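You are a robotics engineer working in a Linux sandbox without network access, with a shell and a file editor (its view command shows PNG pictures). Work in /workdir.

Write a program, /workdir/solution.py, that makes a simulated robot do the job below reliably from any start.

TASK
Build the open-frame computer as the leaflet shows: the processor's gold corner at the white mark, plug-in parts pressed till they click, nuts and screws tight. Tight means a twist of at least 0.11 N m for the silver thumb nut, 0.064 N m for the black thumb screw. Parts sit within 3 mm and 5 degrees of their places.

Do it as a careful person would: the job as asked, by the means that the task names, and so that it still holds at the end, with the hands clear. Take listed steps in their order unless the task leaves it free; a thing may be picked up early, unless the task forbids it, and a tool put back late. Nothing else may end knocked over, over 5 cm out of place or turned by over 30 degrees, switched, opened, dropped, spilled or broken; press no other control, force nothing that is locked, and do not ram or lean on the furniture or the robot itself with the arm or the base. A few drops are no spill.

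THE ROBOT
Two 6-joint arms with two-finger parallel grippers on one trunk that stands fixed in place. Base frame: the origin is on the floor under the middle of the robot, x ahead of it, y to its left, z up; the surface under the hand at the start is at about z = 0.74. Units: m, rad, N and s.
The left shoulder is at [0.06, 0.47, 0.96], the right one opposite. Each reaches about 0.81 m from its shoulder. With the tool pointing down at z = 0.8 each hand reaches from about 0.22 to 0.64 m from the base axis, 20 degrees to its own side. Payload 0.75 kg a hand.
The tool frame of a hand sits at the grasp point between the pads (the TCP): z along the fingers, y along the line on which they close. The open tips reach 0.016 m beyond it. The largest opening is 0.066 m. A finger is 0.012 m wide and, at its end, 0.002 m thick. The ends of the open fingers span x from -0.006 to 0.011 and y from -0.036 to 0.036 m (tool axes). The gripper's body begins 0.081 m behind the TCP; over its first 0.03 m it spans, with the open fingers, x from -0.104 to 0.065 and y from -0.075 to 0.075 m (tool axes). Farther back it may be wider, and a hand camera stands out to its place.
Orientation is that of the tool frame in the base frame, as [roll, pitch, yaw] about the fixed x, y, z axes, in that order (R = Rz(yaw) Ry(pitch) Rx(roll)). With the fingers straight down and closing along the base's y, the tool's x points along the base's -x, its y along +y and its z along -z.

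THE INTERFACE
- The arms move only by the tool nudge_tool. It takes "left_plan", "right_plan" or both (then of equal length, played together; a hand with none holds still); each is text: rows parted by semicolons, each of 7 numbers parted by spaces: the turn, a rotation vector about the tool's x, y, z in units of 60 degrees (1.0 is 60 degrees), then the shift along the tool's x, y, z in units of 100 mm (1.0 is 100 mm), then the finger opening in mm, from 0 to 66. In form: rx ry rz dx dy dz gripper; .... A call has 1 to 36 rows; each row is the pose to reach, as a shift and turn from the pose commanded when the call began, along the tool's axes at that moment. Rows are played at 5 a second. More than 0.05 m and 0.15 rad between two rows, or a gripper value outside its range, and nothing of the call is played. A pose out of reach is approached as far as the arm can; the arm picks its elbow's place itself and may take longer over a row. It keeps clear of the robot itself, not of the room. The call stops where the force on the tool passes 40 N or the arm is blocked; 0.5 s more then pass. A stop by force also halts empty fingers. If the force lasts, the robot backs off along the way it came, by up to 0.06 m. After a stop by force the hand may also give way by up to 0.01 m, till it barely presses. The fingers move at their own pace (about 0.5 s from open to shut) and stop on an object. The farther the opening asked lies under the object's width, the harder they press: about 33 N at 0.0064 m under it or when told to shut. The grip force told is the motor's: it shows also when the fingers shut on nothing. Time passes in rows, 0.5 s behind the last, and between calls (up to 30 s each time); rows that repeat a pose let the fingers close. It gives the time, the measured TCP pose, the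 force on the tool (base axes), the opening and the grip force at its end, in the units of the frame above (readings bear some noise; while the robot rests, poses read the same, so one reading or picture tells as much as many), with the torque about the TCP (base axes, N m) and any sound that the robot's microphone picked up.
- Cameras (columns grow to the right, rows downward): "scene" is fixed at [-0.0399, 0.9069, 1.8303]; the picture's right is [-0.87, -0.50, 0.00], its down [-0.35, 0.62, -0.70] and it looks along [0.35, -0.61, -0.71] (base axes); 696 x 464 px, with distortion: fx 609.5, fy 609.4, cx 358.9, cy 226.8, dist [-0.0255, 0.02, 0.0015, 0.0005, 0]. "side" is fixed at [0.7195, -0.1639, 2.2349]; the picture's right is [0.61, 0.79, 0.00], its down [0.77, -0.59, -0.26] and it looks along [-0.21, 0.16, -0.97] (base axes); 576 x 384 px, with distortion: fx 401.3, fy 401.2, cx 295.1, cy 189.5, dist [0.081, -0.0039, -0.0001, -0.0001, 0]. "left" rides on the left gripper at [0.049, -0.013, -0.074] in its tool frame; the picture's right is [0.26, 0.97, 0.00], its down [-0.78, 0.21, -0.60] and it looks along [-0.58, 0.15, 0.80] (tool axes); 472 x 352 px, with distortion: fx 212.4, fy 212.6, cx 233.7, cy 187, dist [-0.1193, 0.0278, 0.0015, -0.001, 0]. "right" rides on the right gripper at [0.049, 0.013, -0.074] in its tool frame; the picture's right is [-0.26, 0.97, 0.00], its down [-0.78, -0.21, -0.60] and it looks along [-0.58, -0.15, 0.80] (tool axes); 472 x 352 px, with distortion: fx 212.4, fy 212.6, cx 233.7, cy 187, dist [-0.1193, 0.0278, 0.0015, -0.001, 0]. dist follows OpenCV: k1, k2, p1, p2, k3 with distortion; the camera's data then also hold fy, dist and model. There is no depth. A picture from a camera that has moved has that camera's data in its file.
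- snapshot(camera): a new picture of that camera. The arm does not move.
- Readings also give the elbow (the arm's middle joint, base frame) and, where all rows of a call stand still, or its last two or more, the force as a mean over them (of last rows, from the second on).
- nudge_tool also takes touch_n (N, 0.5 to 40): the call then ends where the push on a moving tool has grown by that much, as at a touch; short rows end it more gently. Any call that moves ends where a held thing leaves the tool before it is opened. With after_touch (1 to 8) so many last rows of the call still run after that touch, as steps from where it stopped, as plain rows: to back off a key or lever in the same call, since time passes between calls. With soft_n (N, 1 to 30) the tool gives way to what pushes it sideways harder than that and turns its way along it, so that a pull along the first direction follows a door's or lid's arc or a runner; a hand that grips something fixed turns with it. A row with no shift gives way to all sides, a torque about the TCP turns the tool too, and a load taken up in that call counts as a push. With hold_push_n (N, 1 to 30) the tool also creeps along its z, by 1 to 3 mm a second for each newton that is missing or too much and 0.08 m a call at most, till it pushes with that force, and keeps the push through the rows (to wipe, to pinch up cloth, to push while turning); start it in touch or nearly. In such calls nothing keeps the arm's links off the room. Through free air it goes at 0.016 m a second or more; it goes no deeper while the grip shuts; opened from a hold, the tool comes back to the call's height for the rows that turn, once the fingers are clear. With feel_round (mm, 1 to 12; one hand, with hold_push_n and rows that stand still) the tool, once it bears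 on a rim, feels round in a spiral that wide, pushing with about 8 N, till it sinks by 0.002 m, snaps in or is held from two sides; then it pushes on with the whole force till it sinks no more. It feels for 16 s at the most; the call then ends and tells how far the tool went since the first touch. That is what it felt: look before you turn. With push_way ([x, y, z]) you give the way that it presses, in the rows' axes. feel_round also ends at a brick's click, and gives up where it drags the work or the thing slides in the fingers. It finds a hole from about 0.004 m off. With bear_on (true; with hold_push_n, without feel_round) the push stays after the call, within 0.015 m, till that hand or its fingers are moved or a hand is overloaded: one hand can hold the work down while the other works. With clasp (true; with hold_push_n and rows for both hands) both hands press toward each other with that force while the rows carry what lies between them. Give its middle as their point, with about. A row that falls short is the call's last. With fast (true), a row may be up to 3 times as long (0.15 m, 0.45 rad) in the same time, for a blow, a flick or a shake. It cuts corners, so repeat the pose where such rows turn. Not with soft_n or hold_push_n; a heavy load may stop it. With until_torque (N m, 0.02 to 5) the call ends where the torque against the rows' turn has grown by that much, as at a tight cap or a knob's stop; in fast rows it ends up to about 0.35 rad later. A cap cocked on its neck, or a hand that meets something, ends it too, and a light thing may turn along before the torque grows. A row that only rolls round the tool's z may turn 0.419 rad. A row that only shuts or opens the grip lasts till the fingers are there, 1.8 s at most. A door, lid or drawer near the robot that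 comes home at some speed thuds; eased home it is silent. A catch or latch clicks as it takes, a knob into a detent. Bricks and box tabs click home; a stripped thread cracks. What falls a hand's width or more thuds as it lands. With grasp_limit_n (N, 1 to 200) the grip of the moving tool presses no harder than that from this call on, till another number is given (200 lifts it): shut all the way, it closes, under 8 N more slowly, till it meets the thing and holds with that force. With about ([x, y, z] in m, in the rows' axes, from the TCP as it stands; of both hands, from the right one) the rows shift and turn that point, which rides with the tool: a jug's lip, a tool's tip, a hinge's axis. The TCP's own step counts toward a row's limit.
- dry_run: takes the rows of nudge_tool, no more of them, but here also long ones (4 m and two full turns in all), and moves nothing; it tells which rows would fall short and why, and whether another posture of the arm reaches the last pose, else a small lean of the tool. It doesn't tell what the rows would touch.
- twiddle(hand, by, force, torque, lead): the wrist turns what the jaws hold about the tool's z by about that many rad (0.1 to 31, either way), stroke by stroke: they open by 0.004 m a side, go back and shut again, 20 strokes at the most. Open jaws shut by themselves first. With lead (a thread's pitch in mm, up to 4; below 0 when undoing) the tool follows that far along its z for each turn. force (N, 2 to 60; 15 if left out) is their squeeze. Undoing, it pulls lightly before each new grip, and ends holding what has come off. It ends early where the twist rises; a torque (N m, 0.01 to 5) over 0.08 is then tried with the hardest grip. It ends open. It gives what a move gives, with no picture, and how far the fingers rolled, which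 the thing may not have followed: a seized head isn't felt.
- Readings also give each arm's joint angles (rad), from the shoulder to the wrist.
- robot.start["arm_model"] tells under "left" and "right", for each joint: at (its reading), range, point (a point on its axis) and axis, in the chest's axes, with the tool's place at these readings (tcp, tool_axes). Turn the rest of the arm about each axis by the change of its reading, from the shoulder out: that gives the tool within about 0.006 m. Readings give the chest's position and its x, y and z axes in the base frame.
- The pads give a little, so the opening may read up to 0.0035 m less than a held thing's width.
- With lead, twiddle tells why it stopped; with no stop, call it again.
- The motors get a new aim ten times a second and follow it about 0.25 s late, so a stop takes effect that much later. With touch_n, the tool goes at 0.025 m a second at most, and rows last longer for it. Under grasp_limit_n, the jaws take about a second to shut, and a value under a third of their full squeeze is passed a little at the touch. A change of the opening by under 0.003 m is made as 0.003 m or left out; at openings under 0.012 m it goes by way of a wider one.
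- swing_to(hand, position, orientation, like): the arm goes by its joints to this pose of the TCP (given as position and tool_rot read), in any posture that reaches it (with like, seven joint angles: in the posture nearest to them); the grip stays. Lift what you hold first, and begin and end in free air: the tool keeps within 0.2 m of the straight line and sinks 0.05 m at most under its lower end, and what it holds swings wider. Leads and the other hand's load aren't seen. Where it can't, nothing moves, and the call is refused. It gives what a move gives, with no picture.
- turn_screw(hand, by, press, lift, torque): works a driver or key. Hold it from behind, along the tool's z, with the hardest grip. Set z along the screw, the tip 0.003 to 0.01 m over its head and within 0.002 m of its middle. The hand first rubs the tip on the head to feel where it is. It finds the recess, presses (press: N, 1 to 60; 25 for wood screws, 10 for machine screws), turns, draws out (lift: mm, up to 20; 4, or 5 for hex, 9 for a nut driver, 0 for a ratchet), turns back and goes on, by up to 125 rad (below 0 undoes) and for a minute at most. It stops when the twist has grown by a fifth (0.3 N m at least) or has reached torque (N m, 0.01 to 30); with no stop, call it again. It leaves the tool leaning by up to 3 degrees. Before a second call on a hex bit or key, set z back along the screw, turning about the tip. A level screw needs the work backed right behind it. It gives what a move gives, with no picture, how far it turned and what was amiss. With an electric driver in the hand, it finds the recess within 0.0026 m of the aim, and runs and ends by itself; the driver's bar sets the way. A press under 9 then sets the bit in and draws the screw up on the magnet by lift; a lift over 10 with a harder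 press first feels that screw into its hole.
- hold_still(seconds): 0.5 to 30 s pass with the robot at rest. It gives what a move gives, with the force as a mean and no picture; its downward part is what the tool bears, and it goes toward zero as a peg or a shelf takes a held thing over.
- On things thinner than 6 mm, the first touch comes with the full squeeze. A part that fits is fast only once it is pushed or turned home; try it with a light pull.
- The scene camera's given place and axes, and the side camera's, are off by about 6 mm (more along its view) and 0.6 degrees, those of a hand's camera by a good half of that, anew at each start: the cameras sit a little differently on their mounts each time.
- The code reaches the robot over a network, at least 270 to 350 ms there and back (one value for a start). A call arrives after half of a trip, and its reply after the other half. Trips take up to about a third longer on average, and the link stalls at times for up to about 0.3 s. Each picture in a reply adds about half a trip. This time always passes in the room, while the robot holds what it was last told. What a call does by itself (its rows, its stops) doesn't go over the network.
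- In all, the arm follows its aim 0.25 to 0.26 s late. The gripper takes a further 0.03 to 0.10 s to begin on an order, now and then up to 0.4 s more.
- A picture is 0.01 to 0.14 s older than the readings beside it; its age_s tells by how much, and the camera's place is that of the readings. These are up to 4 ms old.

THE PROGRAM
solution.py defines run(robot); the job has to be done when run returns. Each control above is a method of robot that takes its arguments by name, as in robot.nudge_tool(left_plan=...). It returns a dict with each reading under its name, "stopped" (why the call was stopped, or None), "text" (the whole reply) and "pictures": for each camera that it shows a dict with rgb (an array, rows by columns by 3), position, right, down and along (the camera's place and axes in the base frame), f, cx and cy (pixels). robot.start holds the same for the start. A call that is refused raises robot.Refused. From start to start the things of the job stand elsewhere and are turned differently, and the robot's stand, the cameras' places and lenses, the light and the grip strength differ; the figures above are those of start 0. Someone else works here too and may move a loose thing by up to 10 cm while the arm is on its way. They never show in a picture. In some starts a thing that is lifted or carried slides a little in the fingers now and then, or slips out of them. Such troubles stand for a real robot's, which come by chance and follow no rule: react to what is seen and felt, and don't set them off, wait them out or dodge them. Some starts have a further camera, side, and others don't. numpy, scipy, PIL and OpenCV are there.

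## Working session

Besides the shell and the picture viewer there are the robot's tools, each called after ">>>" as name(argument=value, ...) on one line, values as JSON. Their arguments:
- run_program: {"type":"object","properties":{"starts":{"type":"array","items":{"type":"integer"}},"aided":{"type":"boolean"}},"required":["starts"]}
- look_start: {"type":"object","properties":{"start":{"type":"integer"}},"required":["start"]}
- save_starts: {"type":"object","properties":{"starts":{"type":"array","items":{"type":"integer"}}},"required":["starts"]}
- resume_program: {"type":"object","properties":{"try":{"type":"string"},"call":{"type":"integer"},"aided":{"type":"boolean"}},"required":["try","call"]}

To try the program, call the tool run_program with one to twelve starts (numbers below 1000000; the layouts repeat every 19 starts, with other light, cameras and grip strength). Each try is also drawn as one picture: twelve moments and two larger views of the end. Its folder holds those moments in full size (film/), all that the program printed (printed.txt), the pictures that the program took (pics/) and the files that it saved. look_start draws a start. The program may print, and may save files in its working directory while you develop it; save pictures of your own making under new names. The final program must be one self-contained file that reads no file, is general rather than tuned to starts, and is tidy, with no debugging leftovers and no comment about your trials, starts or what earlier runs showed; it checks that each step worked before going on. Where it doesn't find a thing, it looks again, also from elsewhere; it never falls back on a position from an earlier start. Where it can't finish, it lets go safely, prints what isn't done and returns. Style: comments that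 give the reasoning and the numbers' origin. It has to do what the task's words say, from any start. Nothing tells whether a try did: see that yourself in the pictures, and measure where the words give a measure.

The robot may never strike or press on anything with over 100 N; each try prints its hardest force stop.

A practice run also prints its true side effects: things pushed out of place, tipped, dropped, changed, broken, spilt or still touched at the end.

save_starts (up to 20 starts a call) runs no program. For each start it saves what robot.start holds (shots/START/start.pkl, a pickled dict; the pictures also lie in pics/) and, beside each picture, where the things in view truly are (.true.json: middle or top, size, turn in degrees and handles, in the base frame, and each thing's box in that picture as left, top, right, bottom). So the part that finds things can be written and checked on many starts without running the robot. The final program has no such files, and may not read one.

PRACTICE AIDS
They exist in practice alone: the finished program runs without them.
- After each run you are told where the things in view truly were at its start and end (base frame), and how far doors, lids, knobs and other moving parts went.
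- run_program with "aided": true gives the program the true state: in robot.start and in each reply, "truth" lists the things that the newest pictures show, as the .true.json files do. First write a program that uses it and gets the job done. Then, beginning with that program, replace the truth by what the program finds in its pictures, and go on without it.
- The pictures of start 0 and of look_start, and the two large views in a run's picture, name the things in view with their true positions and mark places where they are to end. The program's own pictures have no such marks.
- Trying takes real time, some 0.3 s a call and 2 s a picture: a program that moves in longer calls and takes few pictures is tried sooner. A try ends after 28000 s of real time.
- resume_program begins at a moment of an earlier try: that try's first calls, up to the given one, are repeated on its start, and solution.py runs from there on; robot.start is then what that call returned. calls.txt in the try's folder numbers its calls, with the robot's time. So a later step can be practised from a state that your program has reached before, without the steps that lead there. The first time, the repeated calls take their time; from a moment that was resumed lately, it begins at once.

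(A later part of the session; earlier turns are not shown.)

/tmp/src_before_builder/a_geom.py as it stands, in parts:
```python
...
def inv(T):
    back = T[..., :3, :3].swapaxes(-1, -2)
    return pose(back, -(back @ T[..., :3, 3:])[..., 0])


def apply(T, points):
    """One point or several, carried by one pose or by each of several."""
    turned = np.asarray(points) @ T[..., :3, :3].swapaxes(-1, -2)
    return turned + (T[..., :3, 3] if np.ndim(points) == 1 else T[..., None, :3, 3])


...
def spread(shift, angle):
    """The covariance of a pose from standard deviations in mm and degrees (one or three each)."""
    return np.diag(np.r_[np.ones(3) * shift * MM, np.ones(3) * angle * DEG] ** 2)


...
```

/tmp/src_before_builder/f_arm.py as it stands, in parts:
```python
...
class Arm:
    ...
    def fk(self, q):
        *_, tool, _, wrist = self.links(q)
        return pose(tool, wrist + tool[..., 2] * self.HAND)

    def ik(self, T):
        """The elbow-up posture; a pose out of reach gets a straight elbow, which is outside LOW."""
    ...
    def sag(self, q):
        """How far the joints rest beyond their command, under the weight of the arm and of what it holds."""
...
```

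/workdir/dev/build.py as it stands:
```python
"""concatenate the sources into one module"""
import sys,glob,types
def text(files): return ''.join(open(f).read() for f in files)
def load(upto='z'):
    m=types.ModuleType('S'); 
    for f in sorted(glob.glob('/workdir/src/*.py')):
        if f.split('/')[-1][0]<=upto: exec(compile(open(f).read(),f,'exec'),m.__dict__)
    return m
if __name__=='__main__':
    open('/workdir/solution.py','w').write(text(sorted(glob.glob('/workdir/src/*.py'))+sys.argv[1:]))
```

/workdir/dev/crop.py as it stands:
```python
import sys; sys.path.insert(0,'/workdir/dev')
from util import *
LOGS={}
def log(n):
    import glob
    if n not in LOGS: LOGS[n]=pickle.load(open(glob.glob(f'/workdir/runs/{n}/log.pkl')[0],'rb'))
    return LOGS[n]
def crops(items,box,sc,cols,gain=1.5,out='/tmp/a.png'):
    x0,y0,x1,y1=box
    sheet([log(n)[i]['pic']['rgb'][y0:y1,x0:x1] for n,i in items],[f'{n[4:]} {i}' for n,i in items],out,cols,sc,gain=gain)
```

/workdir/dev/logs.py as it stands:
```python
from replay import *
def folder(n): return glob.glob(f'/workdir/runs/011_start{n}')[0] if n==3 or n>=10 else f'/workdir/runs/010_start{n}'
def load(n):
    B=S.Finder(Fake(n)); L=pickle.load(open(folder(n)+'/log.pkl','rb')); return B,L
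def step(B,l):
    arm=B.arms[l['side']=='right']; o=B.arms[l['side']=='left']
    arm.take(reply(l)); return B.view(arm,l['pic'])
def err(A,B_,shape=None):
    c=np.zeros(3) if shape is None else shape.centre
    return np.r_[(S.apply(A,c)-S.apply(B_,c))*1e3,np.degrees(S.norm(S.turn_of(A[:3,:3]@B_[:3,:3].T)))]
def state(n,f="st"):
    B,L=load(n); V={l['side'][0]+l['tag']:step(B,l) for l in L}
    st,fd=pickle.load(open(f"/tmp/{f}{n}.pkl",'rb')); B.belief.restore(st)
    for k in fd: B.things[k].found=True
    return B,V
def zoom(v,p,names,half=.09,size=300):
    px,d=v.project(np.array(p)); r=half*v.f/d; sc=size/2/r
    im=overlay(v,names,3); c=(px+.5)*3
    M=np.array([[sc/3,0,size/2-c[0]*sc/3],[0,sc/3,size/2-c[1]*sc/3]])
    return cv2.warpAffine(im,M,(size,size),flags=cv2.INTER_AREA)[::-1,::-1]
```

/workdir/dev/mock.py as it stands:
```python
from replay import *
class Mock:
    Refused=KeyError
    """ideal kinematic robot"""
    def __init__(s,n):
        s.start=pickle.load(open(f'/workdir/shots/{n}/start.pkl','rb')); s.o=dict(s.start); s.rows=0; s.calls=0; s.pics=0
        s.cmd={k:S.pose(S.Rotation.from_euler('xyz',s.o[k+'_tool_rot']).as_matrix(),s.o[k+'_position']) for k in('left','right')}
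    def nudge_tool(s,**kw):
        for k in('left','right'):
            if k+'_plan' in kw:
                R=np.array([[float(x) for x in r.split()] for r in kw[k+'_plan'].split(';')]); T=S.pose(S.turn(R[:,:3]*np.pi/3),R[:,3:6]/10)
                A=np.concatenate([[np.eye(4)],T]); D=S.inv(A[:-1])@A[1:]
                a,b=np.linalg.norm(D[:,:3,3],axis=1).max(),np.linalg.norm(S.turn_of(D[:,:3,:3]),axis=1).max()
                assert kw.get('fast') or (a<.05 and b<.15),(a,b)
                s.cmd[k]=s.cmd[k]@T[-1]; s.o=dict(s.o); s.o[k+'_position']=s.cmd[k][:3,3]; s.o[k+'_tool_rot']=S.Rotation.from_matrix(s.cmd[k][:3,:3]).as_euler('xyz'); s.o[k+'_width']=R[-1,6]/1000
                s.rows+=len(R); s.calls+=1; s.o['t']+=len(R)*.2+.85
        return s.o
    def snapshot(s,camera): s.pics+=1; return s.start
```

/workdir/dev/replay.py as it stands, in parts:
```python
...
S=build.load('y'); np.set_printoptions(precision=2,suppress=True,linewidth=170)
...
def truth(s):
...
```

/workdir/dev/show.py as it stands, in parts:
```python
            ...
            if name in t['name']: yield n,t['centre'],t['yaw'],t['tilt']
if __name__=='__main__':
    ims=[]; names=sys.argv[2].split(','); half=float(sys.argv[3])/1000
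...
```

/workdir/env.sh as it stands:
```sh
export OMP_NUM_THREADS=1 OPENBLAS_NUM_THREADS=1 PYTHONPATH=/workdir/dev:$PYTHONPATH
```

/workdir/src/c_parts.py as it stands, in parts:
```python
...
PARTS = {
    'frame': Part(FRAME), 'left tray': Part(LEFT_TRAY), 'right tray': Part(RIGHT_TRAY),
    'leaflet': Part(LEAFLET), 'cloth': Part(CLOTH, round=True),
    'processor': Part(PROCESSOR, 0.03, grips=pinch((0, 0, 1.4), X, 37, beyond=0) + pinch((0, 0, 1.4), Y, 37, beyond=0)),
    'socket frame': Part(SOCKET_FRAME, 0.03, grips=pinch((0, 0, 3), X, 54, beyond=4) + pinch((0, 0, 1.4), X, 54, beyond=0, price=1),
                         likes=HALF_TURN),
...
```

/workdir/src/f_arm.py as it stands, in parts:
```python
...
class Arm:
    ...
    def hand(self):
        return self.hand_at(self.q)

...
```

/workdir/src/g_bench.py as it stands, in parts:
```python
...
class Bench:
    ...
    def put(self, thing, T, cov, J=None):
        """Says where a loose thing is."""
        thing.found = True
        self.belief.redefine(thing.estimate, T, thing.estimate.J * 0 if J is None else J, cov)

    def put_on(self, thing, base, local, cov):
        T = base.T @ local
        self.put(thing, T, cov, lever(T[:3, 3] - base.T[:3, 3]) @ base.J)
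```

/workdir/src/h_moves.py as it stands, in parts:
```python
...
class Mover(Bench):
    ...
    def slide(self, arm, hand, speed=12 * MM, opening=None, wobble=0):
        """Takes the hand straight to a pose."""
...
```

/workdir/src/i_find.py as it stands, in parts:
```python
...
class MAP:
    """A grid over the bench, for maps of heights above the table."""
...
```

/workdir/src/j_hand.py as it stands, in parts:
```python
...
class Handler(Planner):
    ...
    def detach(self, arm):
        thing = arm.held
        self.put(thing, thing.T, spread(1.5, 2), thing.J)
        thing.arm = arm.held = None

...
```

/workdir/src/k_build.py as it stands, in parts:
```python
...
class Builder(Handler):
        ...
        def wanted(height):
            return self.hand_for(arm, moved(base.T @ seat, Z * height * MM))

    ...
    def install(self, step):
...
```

```bash
cd /workdir; cat dev/x2.py dev/x4.py dev/replay.py; ls runs | tail -30; ls states; ls /tmp/*.pkl
```

```text
SEATS = {'processor': (at(0, 0, 21.4), 2.6), 'socket frame': (at(0, 0, 23.8), 13), 'heat shield': (at(53, 0, 21.3), 3.4), 'memory 1': (at(5, 92.2, 19), 6), 'memory 2': (at(5, 118.2, 19), 6),
         'sound card': (at(153, -39.8, 18.6), 7.2), 'disk': (at(115, 166.1, 9), 20.4), 'nut 1': (at(0, -44, 29.8), 7), 'nut 2': (at(0, 44, 29.8), 7), 'cooler': (at(0, 0, 26.2), 3.6),
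         'fan': (at(-35, 0, 31), 32), 'graphics card': (at(90, -8, 18.6), 7.2), 'screw 1': (at(98, -116.6, 114.6), 8.4), 'screw 2': (at(160.5, -116.6, 114.6), 8.4)}
def by_truth(B, th):
    cs = {tuple(np.round(t['centre'], 2)): t for t in (t for k, v in B.tap.truth.items() if th.kind in k and 'thumb' in k for _, t in v)} or \
         {tuple(t['centre']): t for f in glob.glob(f'/workdir/shots/{START % 19}/pics/*.true.json') for t in json.load(open(f))['things'] if 'thumb ' + th.kind in t['name']}
    ts = sorted((t for t in cs.values() if abs(t['centre'][1] - B.things['frame'].T[1, 3]) > .15 and t['centre'][2] < .78), key=lambda t: t['tilt']); t = ts[0 if th.name[-1] == '1' else -1]
    c = np.array(t['centre']); vs = []
    for k in range(2): vs.append(B.look(c, 0.125, earlier=vs))
    g = B.guesses(th, B.evidence(vs), [c[:2]]); B.note('small', [x.merit for x in g], g[0].T[:3, 3], g[0].T[2, :3], c, t['tilt']); B.adopt(th, g[0], 0)
def install(B, name, force):
    th = B.things[name]; fr = B.things['cooler' if name == 'fan' else 'frame']; seat, entry = SEATS[name]; rnd = th.part.round
    if rnd: by_truth(B, th)
    if name == 'fan': seat = moved(seat, Z * 9 * MM); entry -= 9
    goals = fr.T @ seat @ (pose(rz(np.arange(0, 360, 30))) if rnd else th.part.likes)
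    if rnd: goals = moved(goals, Z * 5 * MM)
    leg, = B.legs(th, th.T, goals, B.arms); arm = leg.arm; local = inv(fr.T) @ moved(leg.goal, -Z * 5 * MM * rnd)
    B.note('LEG', name, arm.side, leg.cost, leg.opening, (th.T @ leg.grip)[:3, 2], (leg.goal @ leg.grip)[:3, 2])
    B.pick(th, leg)
    want = lambda h: B.hand_for(arm, moved(fr.T @ local, Z * h * MM))
    def rel(tag):
        d = change(fr.T @ local, th.T) / np.repeat([MM, DEG], 3); B.note(tag, d, arm.reply[arm.side + '_contact_force'], arm.width * 1e3); return d
    also = [th] + [fr] * (name == 'fan')
    B.go(arm, arm.joints_for(want(entry + 25))); B.glance(arm, *also); rel('over')
    for attempt in range(1 if rnd else 2):
        B.settle(arm, lambda: want(entry + 7), also, 1.0 * MM, 3.5 * MM, 4); rel('hover')
        B.push(arm, want(entry), -Z * np.array([[0], [0], [0], [1], [2], [3]]), th.T[:3, 3], 1.5); d = rel('down'); fix = np.zeros(3)
        for k in range(4):
            if d[2] < entry - 1.6: break
            fix -= 0.5 * d[:3] * MM * [1, 1, 0]
            n = np.arange(16); ring = np.c_[np.cos(n * .55 + k), np.sin(n * .55 + k), 0 * n] * (1.2 + .6 * k) * MM * np.minimum(1, np.minimum(n + 1, 15 - n) / 2)[:, None]
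            B.push(arm, moved(want(entry), fix + ring), -Z * 3 + 0 * ring, th.T[:3, 3], 1.5); d = rel('ring')
        B.glance(arm, *also); d = rel('seen')
        if d[2] < entry - 1.2: break
    if rnd:
        if arm.hand[2, 2] > -0.99:
            B.fingers_to(arm, leg.width + 8 * MM); B.detach(arm); B.slide(arm, backed(arm.hand, B.BACK)); B.glance(arm, th); rel('let go')
            hands = moved(pose(rz(np.arange(0, 360, 15)) @ rx(180), apply(th.T, th.part.shape.centre * [0, 0, 0])), Z * (th.part.shape.high.max(0)[2] + 7 * MM))
            cost, arm, k = min(((effort(a.joints_for(h)) + effort(a.joints_for(backed(h, .04))), a, k) for a in B.arms for k, h in enumerate(hands)), key=lambda o: o[0])
            grip = lambda: pose(hands[k][:3, :3], apply(th.T, Z * (th.part.shape.high.max(0)[2] - 9 * MM)) + Z * 16 * MM)
            B.clear_for(arm, th.T[:3, 3]); B.go(arm, arm.joints_for(backed(grip(), .04)), leg.width + 14 * MM); B.glance(arm, th)
            B.settle(arm, lambda: backed(grip(), .015), [th], 2 * MM, 4 * MM, 2); B.settle(arm, grip, [th], 1 * MM, 1.5 * MM)
        for k in range(4):
            r = B.robot.twiddle(hand=arm.side, by=[3, 6, 12, 12][k], force=15, torque=0.14 if 'nut' in name else 0.078, lead=1.0); arm.take(r); arm.command = arm.fk(arm.q - arm.sag(arm.q)); arm.opening = arm.width
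            if arm.held: B.detach(arm); B.put_on(th, fr, moved(local, Z * d[2] * MM), spread(np.array([1, 1, 3]), 3))
            B.belief.loosen(th.estimate, spread(np.array([.3, .3, 3]), 1)); B.glance(arm, th); rel('twiddled'); B.note('tool', change(fr.T @ local, arm.hand)[:3] * 1e3, arm.q)
            if 'twist' in r['text'] or 'tight' in r['text']: break
    else:
        hs = np.r_[np.arange(d[2], 0, -2.), 0]; B.push(arm, np.array([want(h) for h in hs]), -Z * 3 + 0 * hs[:, None], th.T[:3, 3], 1.5); rel('slid'); last = 3
        for f in force:
            B.push(arm, want(0), np.linspace(last, f, 4)[1:, None] * -Z, th.T[:3, 3]); rel('push %d' % f); last = f
            if 'click' in arm.reply['text'] or arm.reply['stopped']: break
        B.glance(arm, *also); rel('seen')
        if not arm.reply['stopped']: B.push(arm, arm.hand, np.linspace(last, 0, 4)[1:, None] * -Z, th.T[:3, 3]); rel('relaxed')
        B.fingers_to(arm, min(leg.width + 8 * MM, arm.OPEN)); B.detach(arm)
    B.slide(arm, backed(arm.hand, B.BACK)); B.belief.loosen(th.estimate, spread(np.array([.5, .5, 4 if name == 'fan' else 1]), 1)); v = B.glance(arm, *also); rel('after %.2f' % v.fits[0].quality)
    if name == 'fan':
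        top = lambda h: moved(th.T @ leg.grip, Z * (8 + h) * MM)
        B.fingers_to(arm, 0.004); B.settle(arm, lambda: top(8), also, 1.5 * MM, 3 * MM); B.slide(arm, top(0), 4 * MM, wobble=1.2); last = 0; h0 = top(0)
        for f in (5, 12, 20):
            B.push(arm, h0, np.linspace(last, f, 4)[1:, None] * -Z, arm.hand[:3, 3]); last = f; B.note('press', f, change(top(0), arm.hand)[:3] * 1e3, arm.reply[arm.side + '_contact_force'])
            if 'click' in arm.reply['text']: break
        B.push(arm, arm.hand, np.linspace(last, 0, 4)[1:, None] * -Z, arm.hand[:3, 3]); B.slide(arm, backed(arm.hand, B.BACK), opening=arm.OPEN); B.glance(arm, *also); rel('pressed')
    vs = []
    for k in range(2): vs.append(B.look(apply(th.T, th.part.shape.centre), 0.125 + 1.1 * th.part.shape.radius, (55, 45, 65), earlier=[v] + vs, arms=[arm])); B.track(th, vs[-1]); rel('inspect')
def tips(B):
    arm = B.arms[0]; fr = B.things['frame']; p = apply(fr.T, np.array([-.09, .2, 0]))
    for tilt in (0, -25, -45, 25, 45):
        h = lambda z: pose(rz(-30) @ ry(180 + tilt), p + Z * z) @ at(0, 0, -16)
        if arm.leeway(arm.joints_for(h(0))) < 0: continue
        B.go(arm, arm.joints_for(h(.025)), 0.02); B.glance(arm); B.settle(arm, lambda: h(.014), [], 2 * MM, 4 * MM, 2)
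        B.push(arm, h(.003), -Z * np.array([[0], [0], [1], [2], [3], [4], [4]]), p, 1.5); B.glance(arm)
        B.note('TIP', tilt, arm.hand[2, :3], (apply(arm.hand, Z * .016) - p) * 1e3, arm.reply['left_contact_force']); B.slide(arm, h(.03))
P4 = [6, 11, 16, 22, 28]
ORDER = [('processor', [5]), ('socket frame', [6]), ('nut 1', [6]), ('nut 2', [6]), ('heat shield', P4), ('memory 1', P4), ('memory 2', P4), ('cooler', P4), ('fan', [4]), ('sound card', P4), ('graphics card', P4), ('screw 1', [6]), ('screw 2', [6]), ('disk', P4)]
def run(robot):
    B = make(Handler, robot)
    if not B.label: B.survey(); B.mark('surveyed')
    if START == 29: tips(B)
    for name, force in {10: ORDER[:6], 29: ORDER[6:7] + ORDER[9:], 48: ORDER[:2] + ORDER[4:5] + ORDER[7:9] + ORDER[-1:]}[START]:
        try: install(B, name, force)
        except Exception:
            B.note(traceback.format_exc()[-600:])
            if any(a.held for a in B.arms): break
        B.mark(name)
SEATS = {'processor': (at(0, 0, 21.4), 2.6), 'socket frame': (at(0, 0, 23.8), 13)}
def trials(B, name):
    th = B.things[name]; fr = B.things['frame']; seat, entry = SEATS[name]
    leg, = B.legs(th, th.T, fr.T @ seat @ th.part.likes, B.arms); arm = leg.arm; local = inv(fr.T) @ leg.goal
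    B.note('LEG', name, arm.side, leg.cost, leg.opening, (th.T @ leg.grip)[:3, 2], (th.T @ leg.grip)[:3, 0])
    B.pick(th, leg); off = np.zeros(3)
    want = lambda h: B.hand_for(arm, moved(fr.T @ local, Z * h * MM + off))
    def rel(tag):
        d = change(fr.T @ local, th.T) / np.repeat([MM, DEG], 3); B.note(tag, d, arm.reply[arm.side + '_contact_force'], arm.width * 1e3); return d
    B.go(arm, arm.joints_for(want(entry + 25))); B.glance(arm, th); rel('over')
    for trial, (method, size) in enumerate([('own', 0), ('feel', 0), ('own', 1), ('feel', 1), ('own', 2), ('feel', 2), ('own', 2), ('feel', 3), ('own', 0)]):
        off = rz(RANDOM.uniform(0, 360)) @ X * size * MM; B.note('TRIAL', method, off * 1e3)
        B.settle(arm, lambda: want(entry + 6), [th], 1.2 * MM, 3.5 * MM, 3); rel('hover')
        if method == 'feel':
            arm.play([arm.ik(arm.command)] * 2, hold_push_n=6, feel_round=4, push_way=list(arm.hand[:3, :3].T @ -Z)); arm.command = arm.reading(); d = rel('felt')
        else:
            B.push(arm, want(entry), -Z * np.array([[0], [0], [0], [1], [2], [3]]), th.T[:3, 3], 1.5); d = rel('down'); fix = np.zeros(3)
            for k in range(4):
                if d[2] < entry - 1.6: break
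                fix -= 0.5 * (d[:3] * MM - off) * [1, 1, 0]
                n = np.arange(16); ring = np.c_[np.cos(n * .55 + k), np.sin(n * .55 + k), 0 * n] * (1.2 + .6 * k) * MM * np.minimum(1, np.minimum(n + 1, 15 - n) / 2)[:, None]
                B.push(arm, moved(want(entry), fix + ring), -Z * 3 + 0 * ring, th.T[:3, 3], 1.5); d = rel('ring')
        B.glance(arm, th); rel('seen')
        if trial < 8: B.slide(arm, moved(arm.hand, Z * (entry + 6 - d[2]) * MM), 5 * MM)
    B.push(arm, want(0), -Z * np.array([[1], [2], [2]]), th.T[:3, 3]); rel('rest')
    B.fingers_to(arm, min(leg.width + 6 * MM, arm.OPEN)); B.detach(arm); B.slide(arm, backed(arm.hand, B.BACK)); v = B.glance(arm, th); rel('after %.2f' % v.fits[0].quality)
def run(robot):
    B = make(Handler, robot)
    if not B.label: B.survey(); B.mark('surveyed')
    for name in SEATS:
        try: trials(B, name)
        except Exception: B.note(traceback.format_exc()[-600:])
        B.mark(name)
import sys,time,pickle,glob,json; sys.path.insert(0,'/workdir/dev')
import build,numpy as np,cv2
from crop import log,save,sheet
S=build.load('y'); np.set_printoptions(precision=2,suppress=True,linewidth=170)
NAMES={'open computer frame':'frame','memory holder':'left tray','card holder':'right tray','red socket frame':'socket frame','silver thumb nut':'nut','gold heat shield':'heat shield','memory module':'memory','tower cooler':'cooler','cooler fan':'fan','black thumb screw':'screw','purple system disk':'disk'}
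def truth(s):
    th={}
    for f in sorted(glob.glob(f'/workdir/shots/{s%19}/pics/*.true.json')):
        for t in json.load(open(f))['things']: th[(t['name'],tuple(t['centre']))]=t
    out={}
    for (n,c),t in sorted(th.items()):
        k=NAMES.get(n,n); sh=S.PARTS[k].shape; R=S.rz(t['yaw']+90)@S.ry(-t['tilt'])
        if k in('nut','screw','memory'): k+=' 2' if k+' 1' in out else ' 1'
        out[k]=S.pose(R,np.array(c)-R@sh.centre)
        if 'tray' in k or k=='frame': out[k][2,3]=.74
    return out
class Fake:
    def __init__(s,n): s.start=pickle.load(open(f'/workdir/shots/{n}/start.pkl','rb'))
def reply(l):
    return {l['side']+'_tool_rot':S.Rotation.from_matrix(l['T'][:3,:3]).as_euler('xyz'),l['side']+'_position':l['T'][:3,3],l['side']+'_width':l['w']}
def overlay(v,names=None,sc=2,gam=1.4):
    im=(255*(v.rgb/255.)**(1/gam)).astype(np.uint8); im=cv2.resize(im,None,fx=sc,fy=sc,interpolation=cv2.INTER_CUBIC)
    for n in names or [n for n in v.scene if n not in('table','stand','other hand')]:
        e=S.Edges(v,n,v.scene[n][1],.5,3000)
        if e.count==0: continue
        t,su=e.targets(np.zeros(e.count),1.)
        for p,ok in zip(e.pixels,su/e.weight):
            x,y=((p+.5)*sc-.5).round().astype(int); im[y:y+2,x:x+2]=(0,255,255) if ok>.25 else (255,0,255)
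    return im
010_start3
010_start4
010_start5
010_start6
010_start7
010_start8
010_start9
011_start10
011_start11
011_start12
011_start13
011_start14
011_start15
011_start16
011_start17
011_start18
011_start3
012_start0
012_start1
012_start14
012_start2
013_start0
013_start1
014_start10
014_start29
015_start1
015_start10
016_start10
016_start29
016_start48
0_178.8.pkl
0_234.7.pkl
0_296.0.pkl
10_126.3.pkl
10_151.9.pkl
10_193.5.pkl
10_270.8.pkl
10_281.8.pkl
10_296.5.pkl
10_338.8.pkl
10_392.1.pkl
10_420.7.pkl
10_453.6.pkl
10_490.7.pkl
10_494.8.pkl
10_495.3.pkl
10_497.3.pkl
10_620.2.pkl
1_110.6.pkl
1_195.6.pkl
1_259.0.pkl
1_434.4.pkl
1_619.6.pkl
29_211.3.pkl
29_287.2.pkl
29_361.3.pkl
29_381.1.pkl
29_392.2.pkl
29_464.5.pkl
29_90.0.pkl
48_151.6.pkl
48_226.9.pkl
48_304.4.pkl
48_401.9.pkl
48_508.3.pkl
48_577.2.pkl
48_86.1.pkl
/tmp/M.pkl
/tmp/cooler.pkl
/tmp/ct.pkl
/tmp/fit_004_start10.pkl
/tmp/fit_005_start13.pkl
/tmp/fit_005_start4.pkl
/tmp/fit_005_start9.pkl
/tmp/fr.pkl
/tmp/log.pkl
/tmp/lt.pkl
/tmp/rt.pkl
/tmp/st0.pkl
/tmp/st1.pkl
/tmp/st10.pkl
/tmp/st11.pkl
/tmp/st12.pkl
/tmp/st13.pkl
/tmp/st14.pkl
/tmp/st15.pkl
/tmp/st16.pkl
/tmp/st17.pkl
/tmp/st18.pkl
/tmp/st2.pkl
/tmp/st3.pkl
/tmp/st4.pkl
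/tmp/st5.pkl
/tmp/st6.pkl
/tmp/st7.pkl
/tmp/st8.pkl
/tmp/st9.pkl
/tmp/su0.pkl
/tmp/su1.pkl
/tmp/su10.pkl
/tmp/su11.pkl
/tmp/su12.pkl
/tmp/su13.pkl
/tmp/su14.pkl
/tmp/su15.pkl
/tmp/su16.pkl
/tmp/su17.pkl
/tmp/su18.pkl
/tmp/su2.pkl
/tmp/su3.pkl
/tmp/su4.pkl
/tmp/su5.pkl
/tmp/su6.pkl
/tmp/su7.pkl
/tmp/su8.pkl
/tmp/su9.pkl
```

View /workdir/start0/pics/000_scene.png

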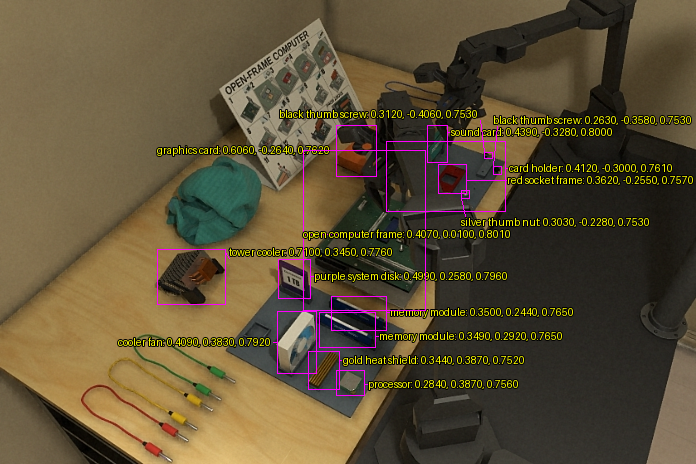

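```bash
cd /workdir; . ./env.sh; cat > /tmp/t1.py <<'E'
from logs import *
P=pickle.load(open('/workdir/dev/poses.pkl','rb'))
print(type(P), list(P.keys())[:3] if hasattr(P,'keys') else len(P))
for n in range(19):
    T=truth(n)
    p=P[n]
    print(n, [k for k in p] if n==0 else '')
    for k in ('cooler','graphics card','fan'):
        if k in p:
            sh=S.PARTS[k].shape
            print('   ',k, S.apply(p[k],sh.centre).round(3), p[k][2,:3].round(2), 'truth', S.apply(T[k],sh.centre).round(3) if k in T else None)
E
python3 /tmp/t1.py 2>&1 | head -90
```

```text
<class 'dict'> [0, 1, 2]
0 ['frame', 'left tray', 'right tray', 'leaflet', 'cloth', 'processor', 'socket frame', 'heat shield', 'memory 1', 'memory 2', 'cooler', 'fan', 'sound card', 'graphics card', 'disk']
    cooler [0.71 0.36 0.78] [ 0.88 -0.07 -0.48] truth [0.71 0.34 0.78]
    graphics card [ 0.61 -0.26  0.76] [ 1.   -0.01  0.09] truth [ 0.61 -0.26  0.76]
    fan [0.4  0.39 0.79] [0.   0.01 1.  ] truth [0.41 0.38 0.79]
1 
    cooler [0.6  0.29 0.78] [ 0.87 -0.01 -0.49] truth [0.6  0.29 0.78]
    graphics card [ 0.51 -0.3   0.77] [-1.   -0.05  0.05] truth [ 0.51 -0.29  0.78]
    fan [0.43 0.28 0.79] [0. 0. 1.] truth [0.42 0.28 0.79]
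2 
    cooler [0.53 0.32 0.81] [-0.01 -0.    1.  ] truth [0.51 0.32 0.81]
    graphics card [ 0.58 -0.35  0.76] [ 1.   -0.06 -0.03] truth [ 0.57 -0.35  0.76]
    fan [0.6  0.32 0.76] [ 0.99 -0.16  0.07] truth [0.59 0.3  0.79]
3 
    cooler [0.56 0.47 0.78] [ 0.95 -0.03 -0.3 ] truth [0.56 0.47 0.78]
    graphics card [ 0.59 -0.28  0.76] [ 1.    0.   -0.08] truth [ 0.59 -0.28  0.76]
    fan [0.42 0.42 0.79] [0.01 0.01 1.  ] truth [0.42 0.42 0.79]
4 
    cooler [0.56 0.39 0.78] [ 0.91 -0.07 -0.4 ] truth [0.55 0.4  0.78]
    graphics card [ 0.59 -0.3   0.76] [-1.   -0.04 -0.04] truth [ 0.59 -0.29  0.76]
    fan [0.43 0.37 0.79] [0.   0.01 1.  ] truth [0.42 0.37 0.79]
5 
    cooler [0.54 0.32 0.78] [ 0.81  0.01 -0.58] truth [0.54 0.32 0.78]
    graphics card [ 0.66 -0.46  0.76] [-1.   -0.01  0.  ] truth [ 0.66 -0.46  0.76]
    fan [0.4  0.27 0.79] [-0.  0.  1.] truth [0.4  0.27 0.79]
6 
    cooler [0.52 0.37 0.81] [-0.01 -0.    1.  ] truth [0.51 0.37 0.81]
    graphics card [ 0.56 -0.3   0.76] [ 1.   -0.07 -0.04] truth [ 0.56 -0.29  0.77]
    fan [0.63 0.4  0.79] [0.08 0.01 1.  ] truth [0.6  0.38 0.79]
7 
    cooler [0.57 0.41 0.78] [ 0.89 -0.08 -0.46] truth [0.58 0.41 0.78]
    graphics card [ 0.56 -0.22  0.79] [-0.39  0.01  0.92] truth [ 0.56 -0.23  0.79]
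    fan [0.4  0.38 0.79] [0.   0.01 1.  ] truth [0.4  0.37 0.79]
8 
    cooler [0.51 0.37 0.81] [-0.01 -0.    1.  ] truth [0.51 0.37 0.81]
    graphics card [ 0.59 -0.32  0.76] [1.   0.01 0.1 ] truth [ 0.59 -0.32  0.76]
    fan [0.6  0.37 0.8 ] [-0.17  0.09  0.98] truth [0.6  0.36 0.79]
9 
    cooler [0.6  0.35 0.78] [ 0.87  0.04 -0.5 ] truth [0.6  0.35 0.78]
    graphics card [ 0.57 -0.27  0.76] [ 1.    0.07 -0.  ] truth [ 0.57 -0.27  0.76]
    fan [0.42 0.38 0.79] [0.   0.01 1.  ] truth [0.42 0.38 0.79]
10 
    cooler [0.51 0.37 0.81] [-0.01 -0.    1.  ] truth [0.51 0.37 0.81]
    graphics card [ 0.52 -0.3   0.8 ] [ 0. -0.  1.] truth [ 0.52 -0.3   0.8 ]
    fan [0.6  0.43 0.78] [-0.95  0.07 -0.3 ] truth [0.6  0.42 0.79]
11 
    cooler [0.57 0.36 0.78] [ 0.96 -0.   -0.28] truth [0.58 0.36 0.78]
    graphics card [ 0.51 -0.3   0.8 ] [ 0.   -0.01  1.  ] truth [ 0.52 -0.3   0.8 ]
    fan [0.4  0.38 0.79] [0.   0.01 1.  ] truth [0.4  0.38 0.79]
12 
    cooler [0.58 0.38 0.78] [ 0.89 -0.08 -0.45] truth [0.58 0.39 0.78]
    graphics card [ 0.56 -0.24  0.79] [-0.73  0.02  0.69] truth [ 0.56 -0.24  0.79]
    fan [0.41 0.37 0.79] [0.01 0.02 1.  ] truth [0.41 0.38 0.79]
13 
    cooler [0.59 0.4  0.78] [ 0.87  0.   -0.49] truth [0.59 0.4  0.78]
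    graphics card [ 0.59 -0.26  0.76] [ 1.    0.01 -0.08] truth [ 0.59 -0.26  0.76]
    fan [0.41 0.39 0.79] [0.   0.01 1.  ] truth [0.41 0.39 0.79]
14 
    cooler [0.55 0.44 0.78] [ 0.91 -0.08 -0.41] truth [0.55 0.45 0.78]
    graphics card [ 0.58 -0.25  0.78] [-0.95  0.29  0.1 ] truth [ 0.58 -0.25  0.78]
    fan [0.42 0.42 0.79] [-0.    0.01  1.  ] truth [0.42 0.43 0.79]
15 
    cooler [0.64 0.47 0.78] [ 0.87 -0.06 -0.49] truth [0.64 0.47 0.78]
    graphics card [ 0.6  -0.25  0.76] [ 1.   -0.02 -0.01] truth [ 0.6  -0.25  0.77]
    fan [0.47 0.42 0.79] [0.01 0.   1.  ] truth [0.47 0.42 0.79]
16 
    cooler [0.59 0.36 0.78] [ 0.96  0.05 -0.28] truth [0.6  0.35 0.78]
    graphics card [ 0.57 -0.3   0.76] [ 1.   -0.04 -0.06] truth [ 0.57 -0.3   0.76]
    fan [0.41 0.37 0.79] [0.   0.01 1.  ] truth [0.42 0.37 0.79]
17 
    cooler [0.54 0.43 0.78] [ 0.96 -0.05 -0.29] truth [0.53 0.43 0.78]
    graphics card [ 0.47 -0.25  0.8 ] [ 0. -0.  1.] truth [ 0.47 -0.25  0.8 ]
    fan [0.38 0.44 0.79] [0.   0.01 1.  ] truth [0.37 0.44 0.79]
18 
    cooler [0.54 0.46 0.78] [ 0.9  -0.02 -0.44] truth [0.54 0.45 0.78]
    graphics card [ 0.47 -0.25  0.8 ] [-0. -0.  1.] truth [ 0.47 -0.25  0.8 ]
    fan [0.38 0.42 0.79] [-0.01  0.01  1.  ] truth [0.37 0.42 0.79]
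```

```bash
cd /workdir; . ./env.sh; cat > dev/dry.py <<'E'
"""dry.py layouts [steps]: the whole job on an ideal robot without pictures"""
from logs import *
import types, traceback
from mock import Mock
P=pickle.load(open('/workdir/dev/poses.pkl','rb'))
class Ideal(Mock):
    def __init__(s,n): super().__init__(n); s.o['stopped']=None; s.o['text']=''; s.B=None
    def nudge_tool(s,**kw):
        o=dict(super().nudge_tool(**kw))
        for a in s.B.arms:
            q=a.ik(s.cmd[a.side]); T=a.fk(q+a.sag(q)); o[a.side+'_position']=T[:3,3]; o[a.side+'_tool_rot']=S.Rotation.from_matrix(T[:3,:3]).as_euler('xyz')
            o[a.side+'_width']=max(o[a.side+'_width'], s.B.holding.get(a.side,0)); o[a.side+'_contact_force']=np.zeros(3)
        return o
    def twiddle(s,**kw):
        o=s.nudge_tool(); o['text']='twist'; return o
class Dry(S.Builder):
    verbose=False
    def __init__(s,n):
        r=Ideal(n); super().__init__(r); r.B=s; s.holding={}; s.floor=S.TABLE; s.clutter=np.zeros(S.MAP.SHAPE,np.float32); s.r=r
        for a in s.arms: r.cmd[a.side]=a.command
        T=truth(n)
        for k,t in s.things.items():
            p=P[n].get(k,T.get(k))
            if p is not None: s.put(t,p,S.spread(1,1))
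    def note(s,*w):
        if s.verbose or w[0] in('LEG',): print('  ',round(s.r.o['t']),*[np.round(x,2) if isinstance(x,(float,np.ndarray)) else x for x in w])
    def glance(s,arm,*things):
        s.r.pics+=1; return types.SimpleNamespace(fits=[types.SimpleNamespace(quality=.5,weight=50) for t in things],T=arm.hand@arm.mount.value)
    def confirm(s,*a): pass
    def pick(s,thing,leg): s.w=leg.grip.width; super().pick(thing,leg)
    def fingers_to(s,arm,opening,rows=2):
        s.holding[arm.side]=s.w-.001 if rows==4 else 0; super().fingers_to(arm,opening,rows)
    def find_swing(s,thing,grip,angles): thing.estimate.value=S.inv(grip)
    def feel_in(s,step,wanted): s.slide(s.things[step.name].arm,wanted(step.inside-1))
    def press(s,arm,hand,point,most,clicks): s.link.clicks+=1
if __name__=='__main__':
    for n in map(int,sys.argv[1].split(',')):
        B=Dry(n); print('== layout',n); B.verbose=len(sys.argv)>3
        for st in S.STEPS:
            if len(sys.argv)>2 and sys.argv[2]!='all' and not any(k in st.name for k in sys.argv[2].split(',')):
                B.put_on(B.things[st.name],B.things[st.base],st.seat,S.spread(1,1)); continue
            t=time.time()
            try: B.install(st)
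            except S.Trouble as e:
                print('  TROUBLE',st.name,e)
                for a in B.arms:
                    if a.held: B.detach(a); B.holding[a.side]=0
                B.put_on(B.things[st.name],B.things[st.base],st.seat,S.spread(1,1))
            print('  cpu %.1f'%(time.time()-t),st.name)
        print('sim',round(B.r.o['t']),'calls',B.r.calls,'pics',B.r.pics)
E
time python3 dev/dry.py 0 2>&1 | tail -60
```

```text
== layout 0
   0 LEG processor left 2.09 True [ 0.   -0.12 -0.99] [ 0.   -0.13 -0.99] [ 0.35 -0.01  0.76] [0. 0. 1.] True
  cpu 1.6 processor
   36 LEG socket frame right 1.19 True [-0.   -0.13 -0.99] [-0.    0.13 -0.99] [ 0.35 -0.01  0.76] [-0. -0.  1.] True
  cpu 1.4 socket frame
   81 LEG nut 1 right 3.82 True [ 0.02  0.05 -1.  ] [ 0.71  0.01 -0.71] [ 0.35 -0.05  0.78] [-0. -0.  1.] True
  cpu 4.4 nut 1
   140 LEG nut 2 right 1.11 True [-0.1  -0.24 -0.97] [-0.07  0.25 -0.97] [0.35 0.03 0.78] [0. 0. 1.] True
  cpu 2.5 nut 2
   189 LEG heat shield left 3.22 True [-0.01 -0.01 -1.  ] [ 0.  0. -1.] [ 0.41 -0.01  0.76] [-0. -0.  1.] True
  cpu 2.0 heat shield
   229 LEG memory 1 left 0.55 True [-0.13  0.   -0.99] [ 0.13  0.   -0.99] [0.36 0.08 0.76] [-0. -0.  1.] True
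  cpu 0.8 memory 1
   269 LEG memory 2 left 0.54 True [-0.13  0.01 -0.99] [-0.13 -0.   -0.99] [0.36 0.11 0.76] [0. 0. 1.] True
  cpu 0.5 memory 2
   307 LEG cooler left 16.5 False [ 0.88 -0.08 -0.47] [ 0.14 -0.91 -0.38] [0.57 0.35 0.79] [ 0. -1.  0.] True
   358 LEG cooler left 15.88 False [ 0.12 -0.85 -0.52] [-0.02 -0.87 -0.5 ] [0.6  0.34 0.79] [ 0. -1.  0.] True
   380 LEG cooler left 9.38 False [-0.02  0.15 -0.99] [ 0.66 -0.74 -0.13] [0.6  0.31 0.74] [0. 0. 1.] True
   413 LEG cooler left 2.21 True [-0.04  0.02 -1.  ] [ 0.  0. -1.] [ 0.35 -0.01  0.77] [0. 0. 1.] True
  cpu 10.1 cooler
   464 LEG fan left 0.57 True [ 0.01 -0.25 -0.97] [ 0.01 -0.26 -0.97] [ 0.32 -0.01  0.83] [0. 0. 1.] True
  cpu 1.2 fan
   518 LEG sound card right 1.3 True [-0.    0.38 -0.92] [-0.01  0.38 -0.92] [ 0.51 -0.05  0.76] [0. 0. 1.] True
  cpu 0.7 sound card
   551 LEG graphics card right 6.33 False [-0.09  0.   -1.  ] [ 0.06  0.02 -1.  ] [ 0.45 -0.57  0.82] [ 0. -1.  0.] False
   585 LEG graphics card right 1.24 True [ 0.28 -0.81 -0.51] [-0.01  0.5  -0.87] [ 0.44 -0.02  0.76] [0. 0. 1.] True
  cpu 4.8 graphics card
   629 LEG screw 1 right 2.47 True [-0.37  0.52 -0.77] [-0.22  0.76 -0.61] [ 0.45 -0.12  0.86] [-0.  0.  1.] True
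  cpu 1.3 screw 1
   686 LEG screw 2 right 2.87 True [-0.55 -0.26 -0.79] [-0.01  0.79 -0.61] [ 0.52 -0.12  0.86] [-0.  0.  1.] True
  cpu 1.5 screw 2
   736 LEG disk left 0.42 True [ 0.13  0.02 -0.99] [ 0.13  0.   -0.99] [0.47 0.16 0.75] [0. 0. 1.] True
  cpu 0.7 disk
sim 773 calls 262 pics 241
real	0m34.462s
user	0m33.717s
sys	0m0.321s
```

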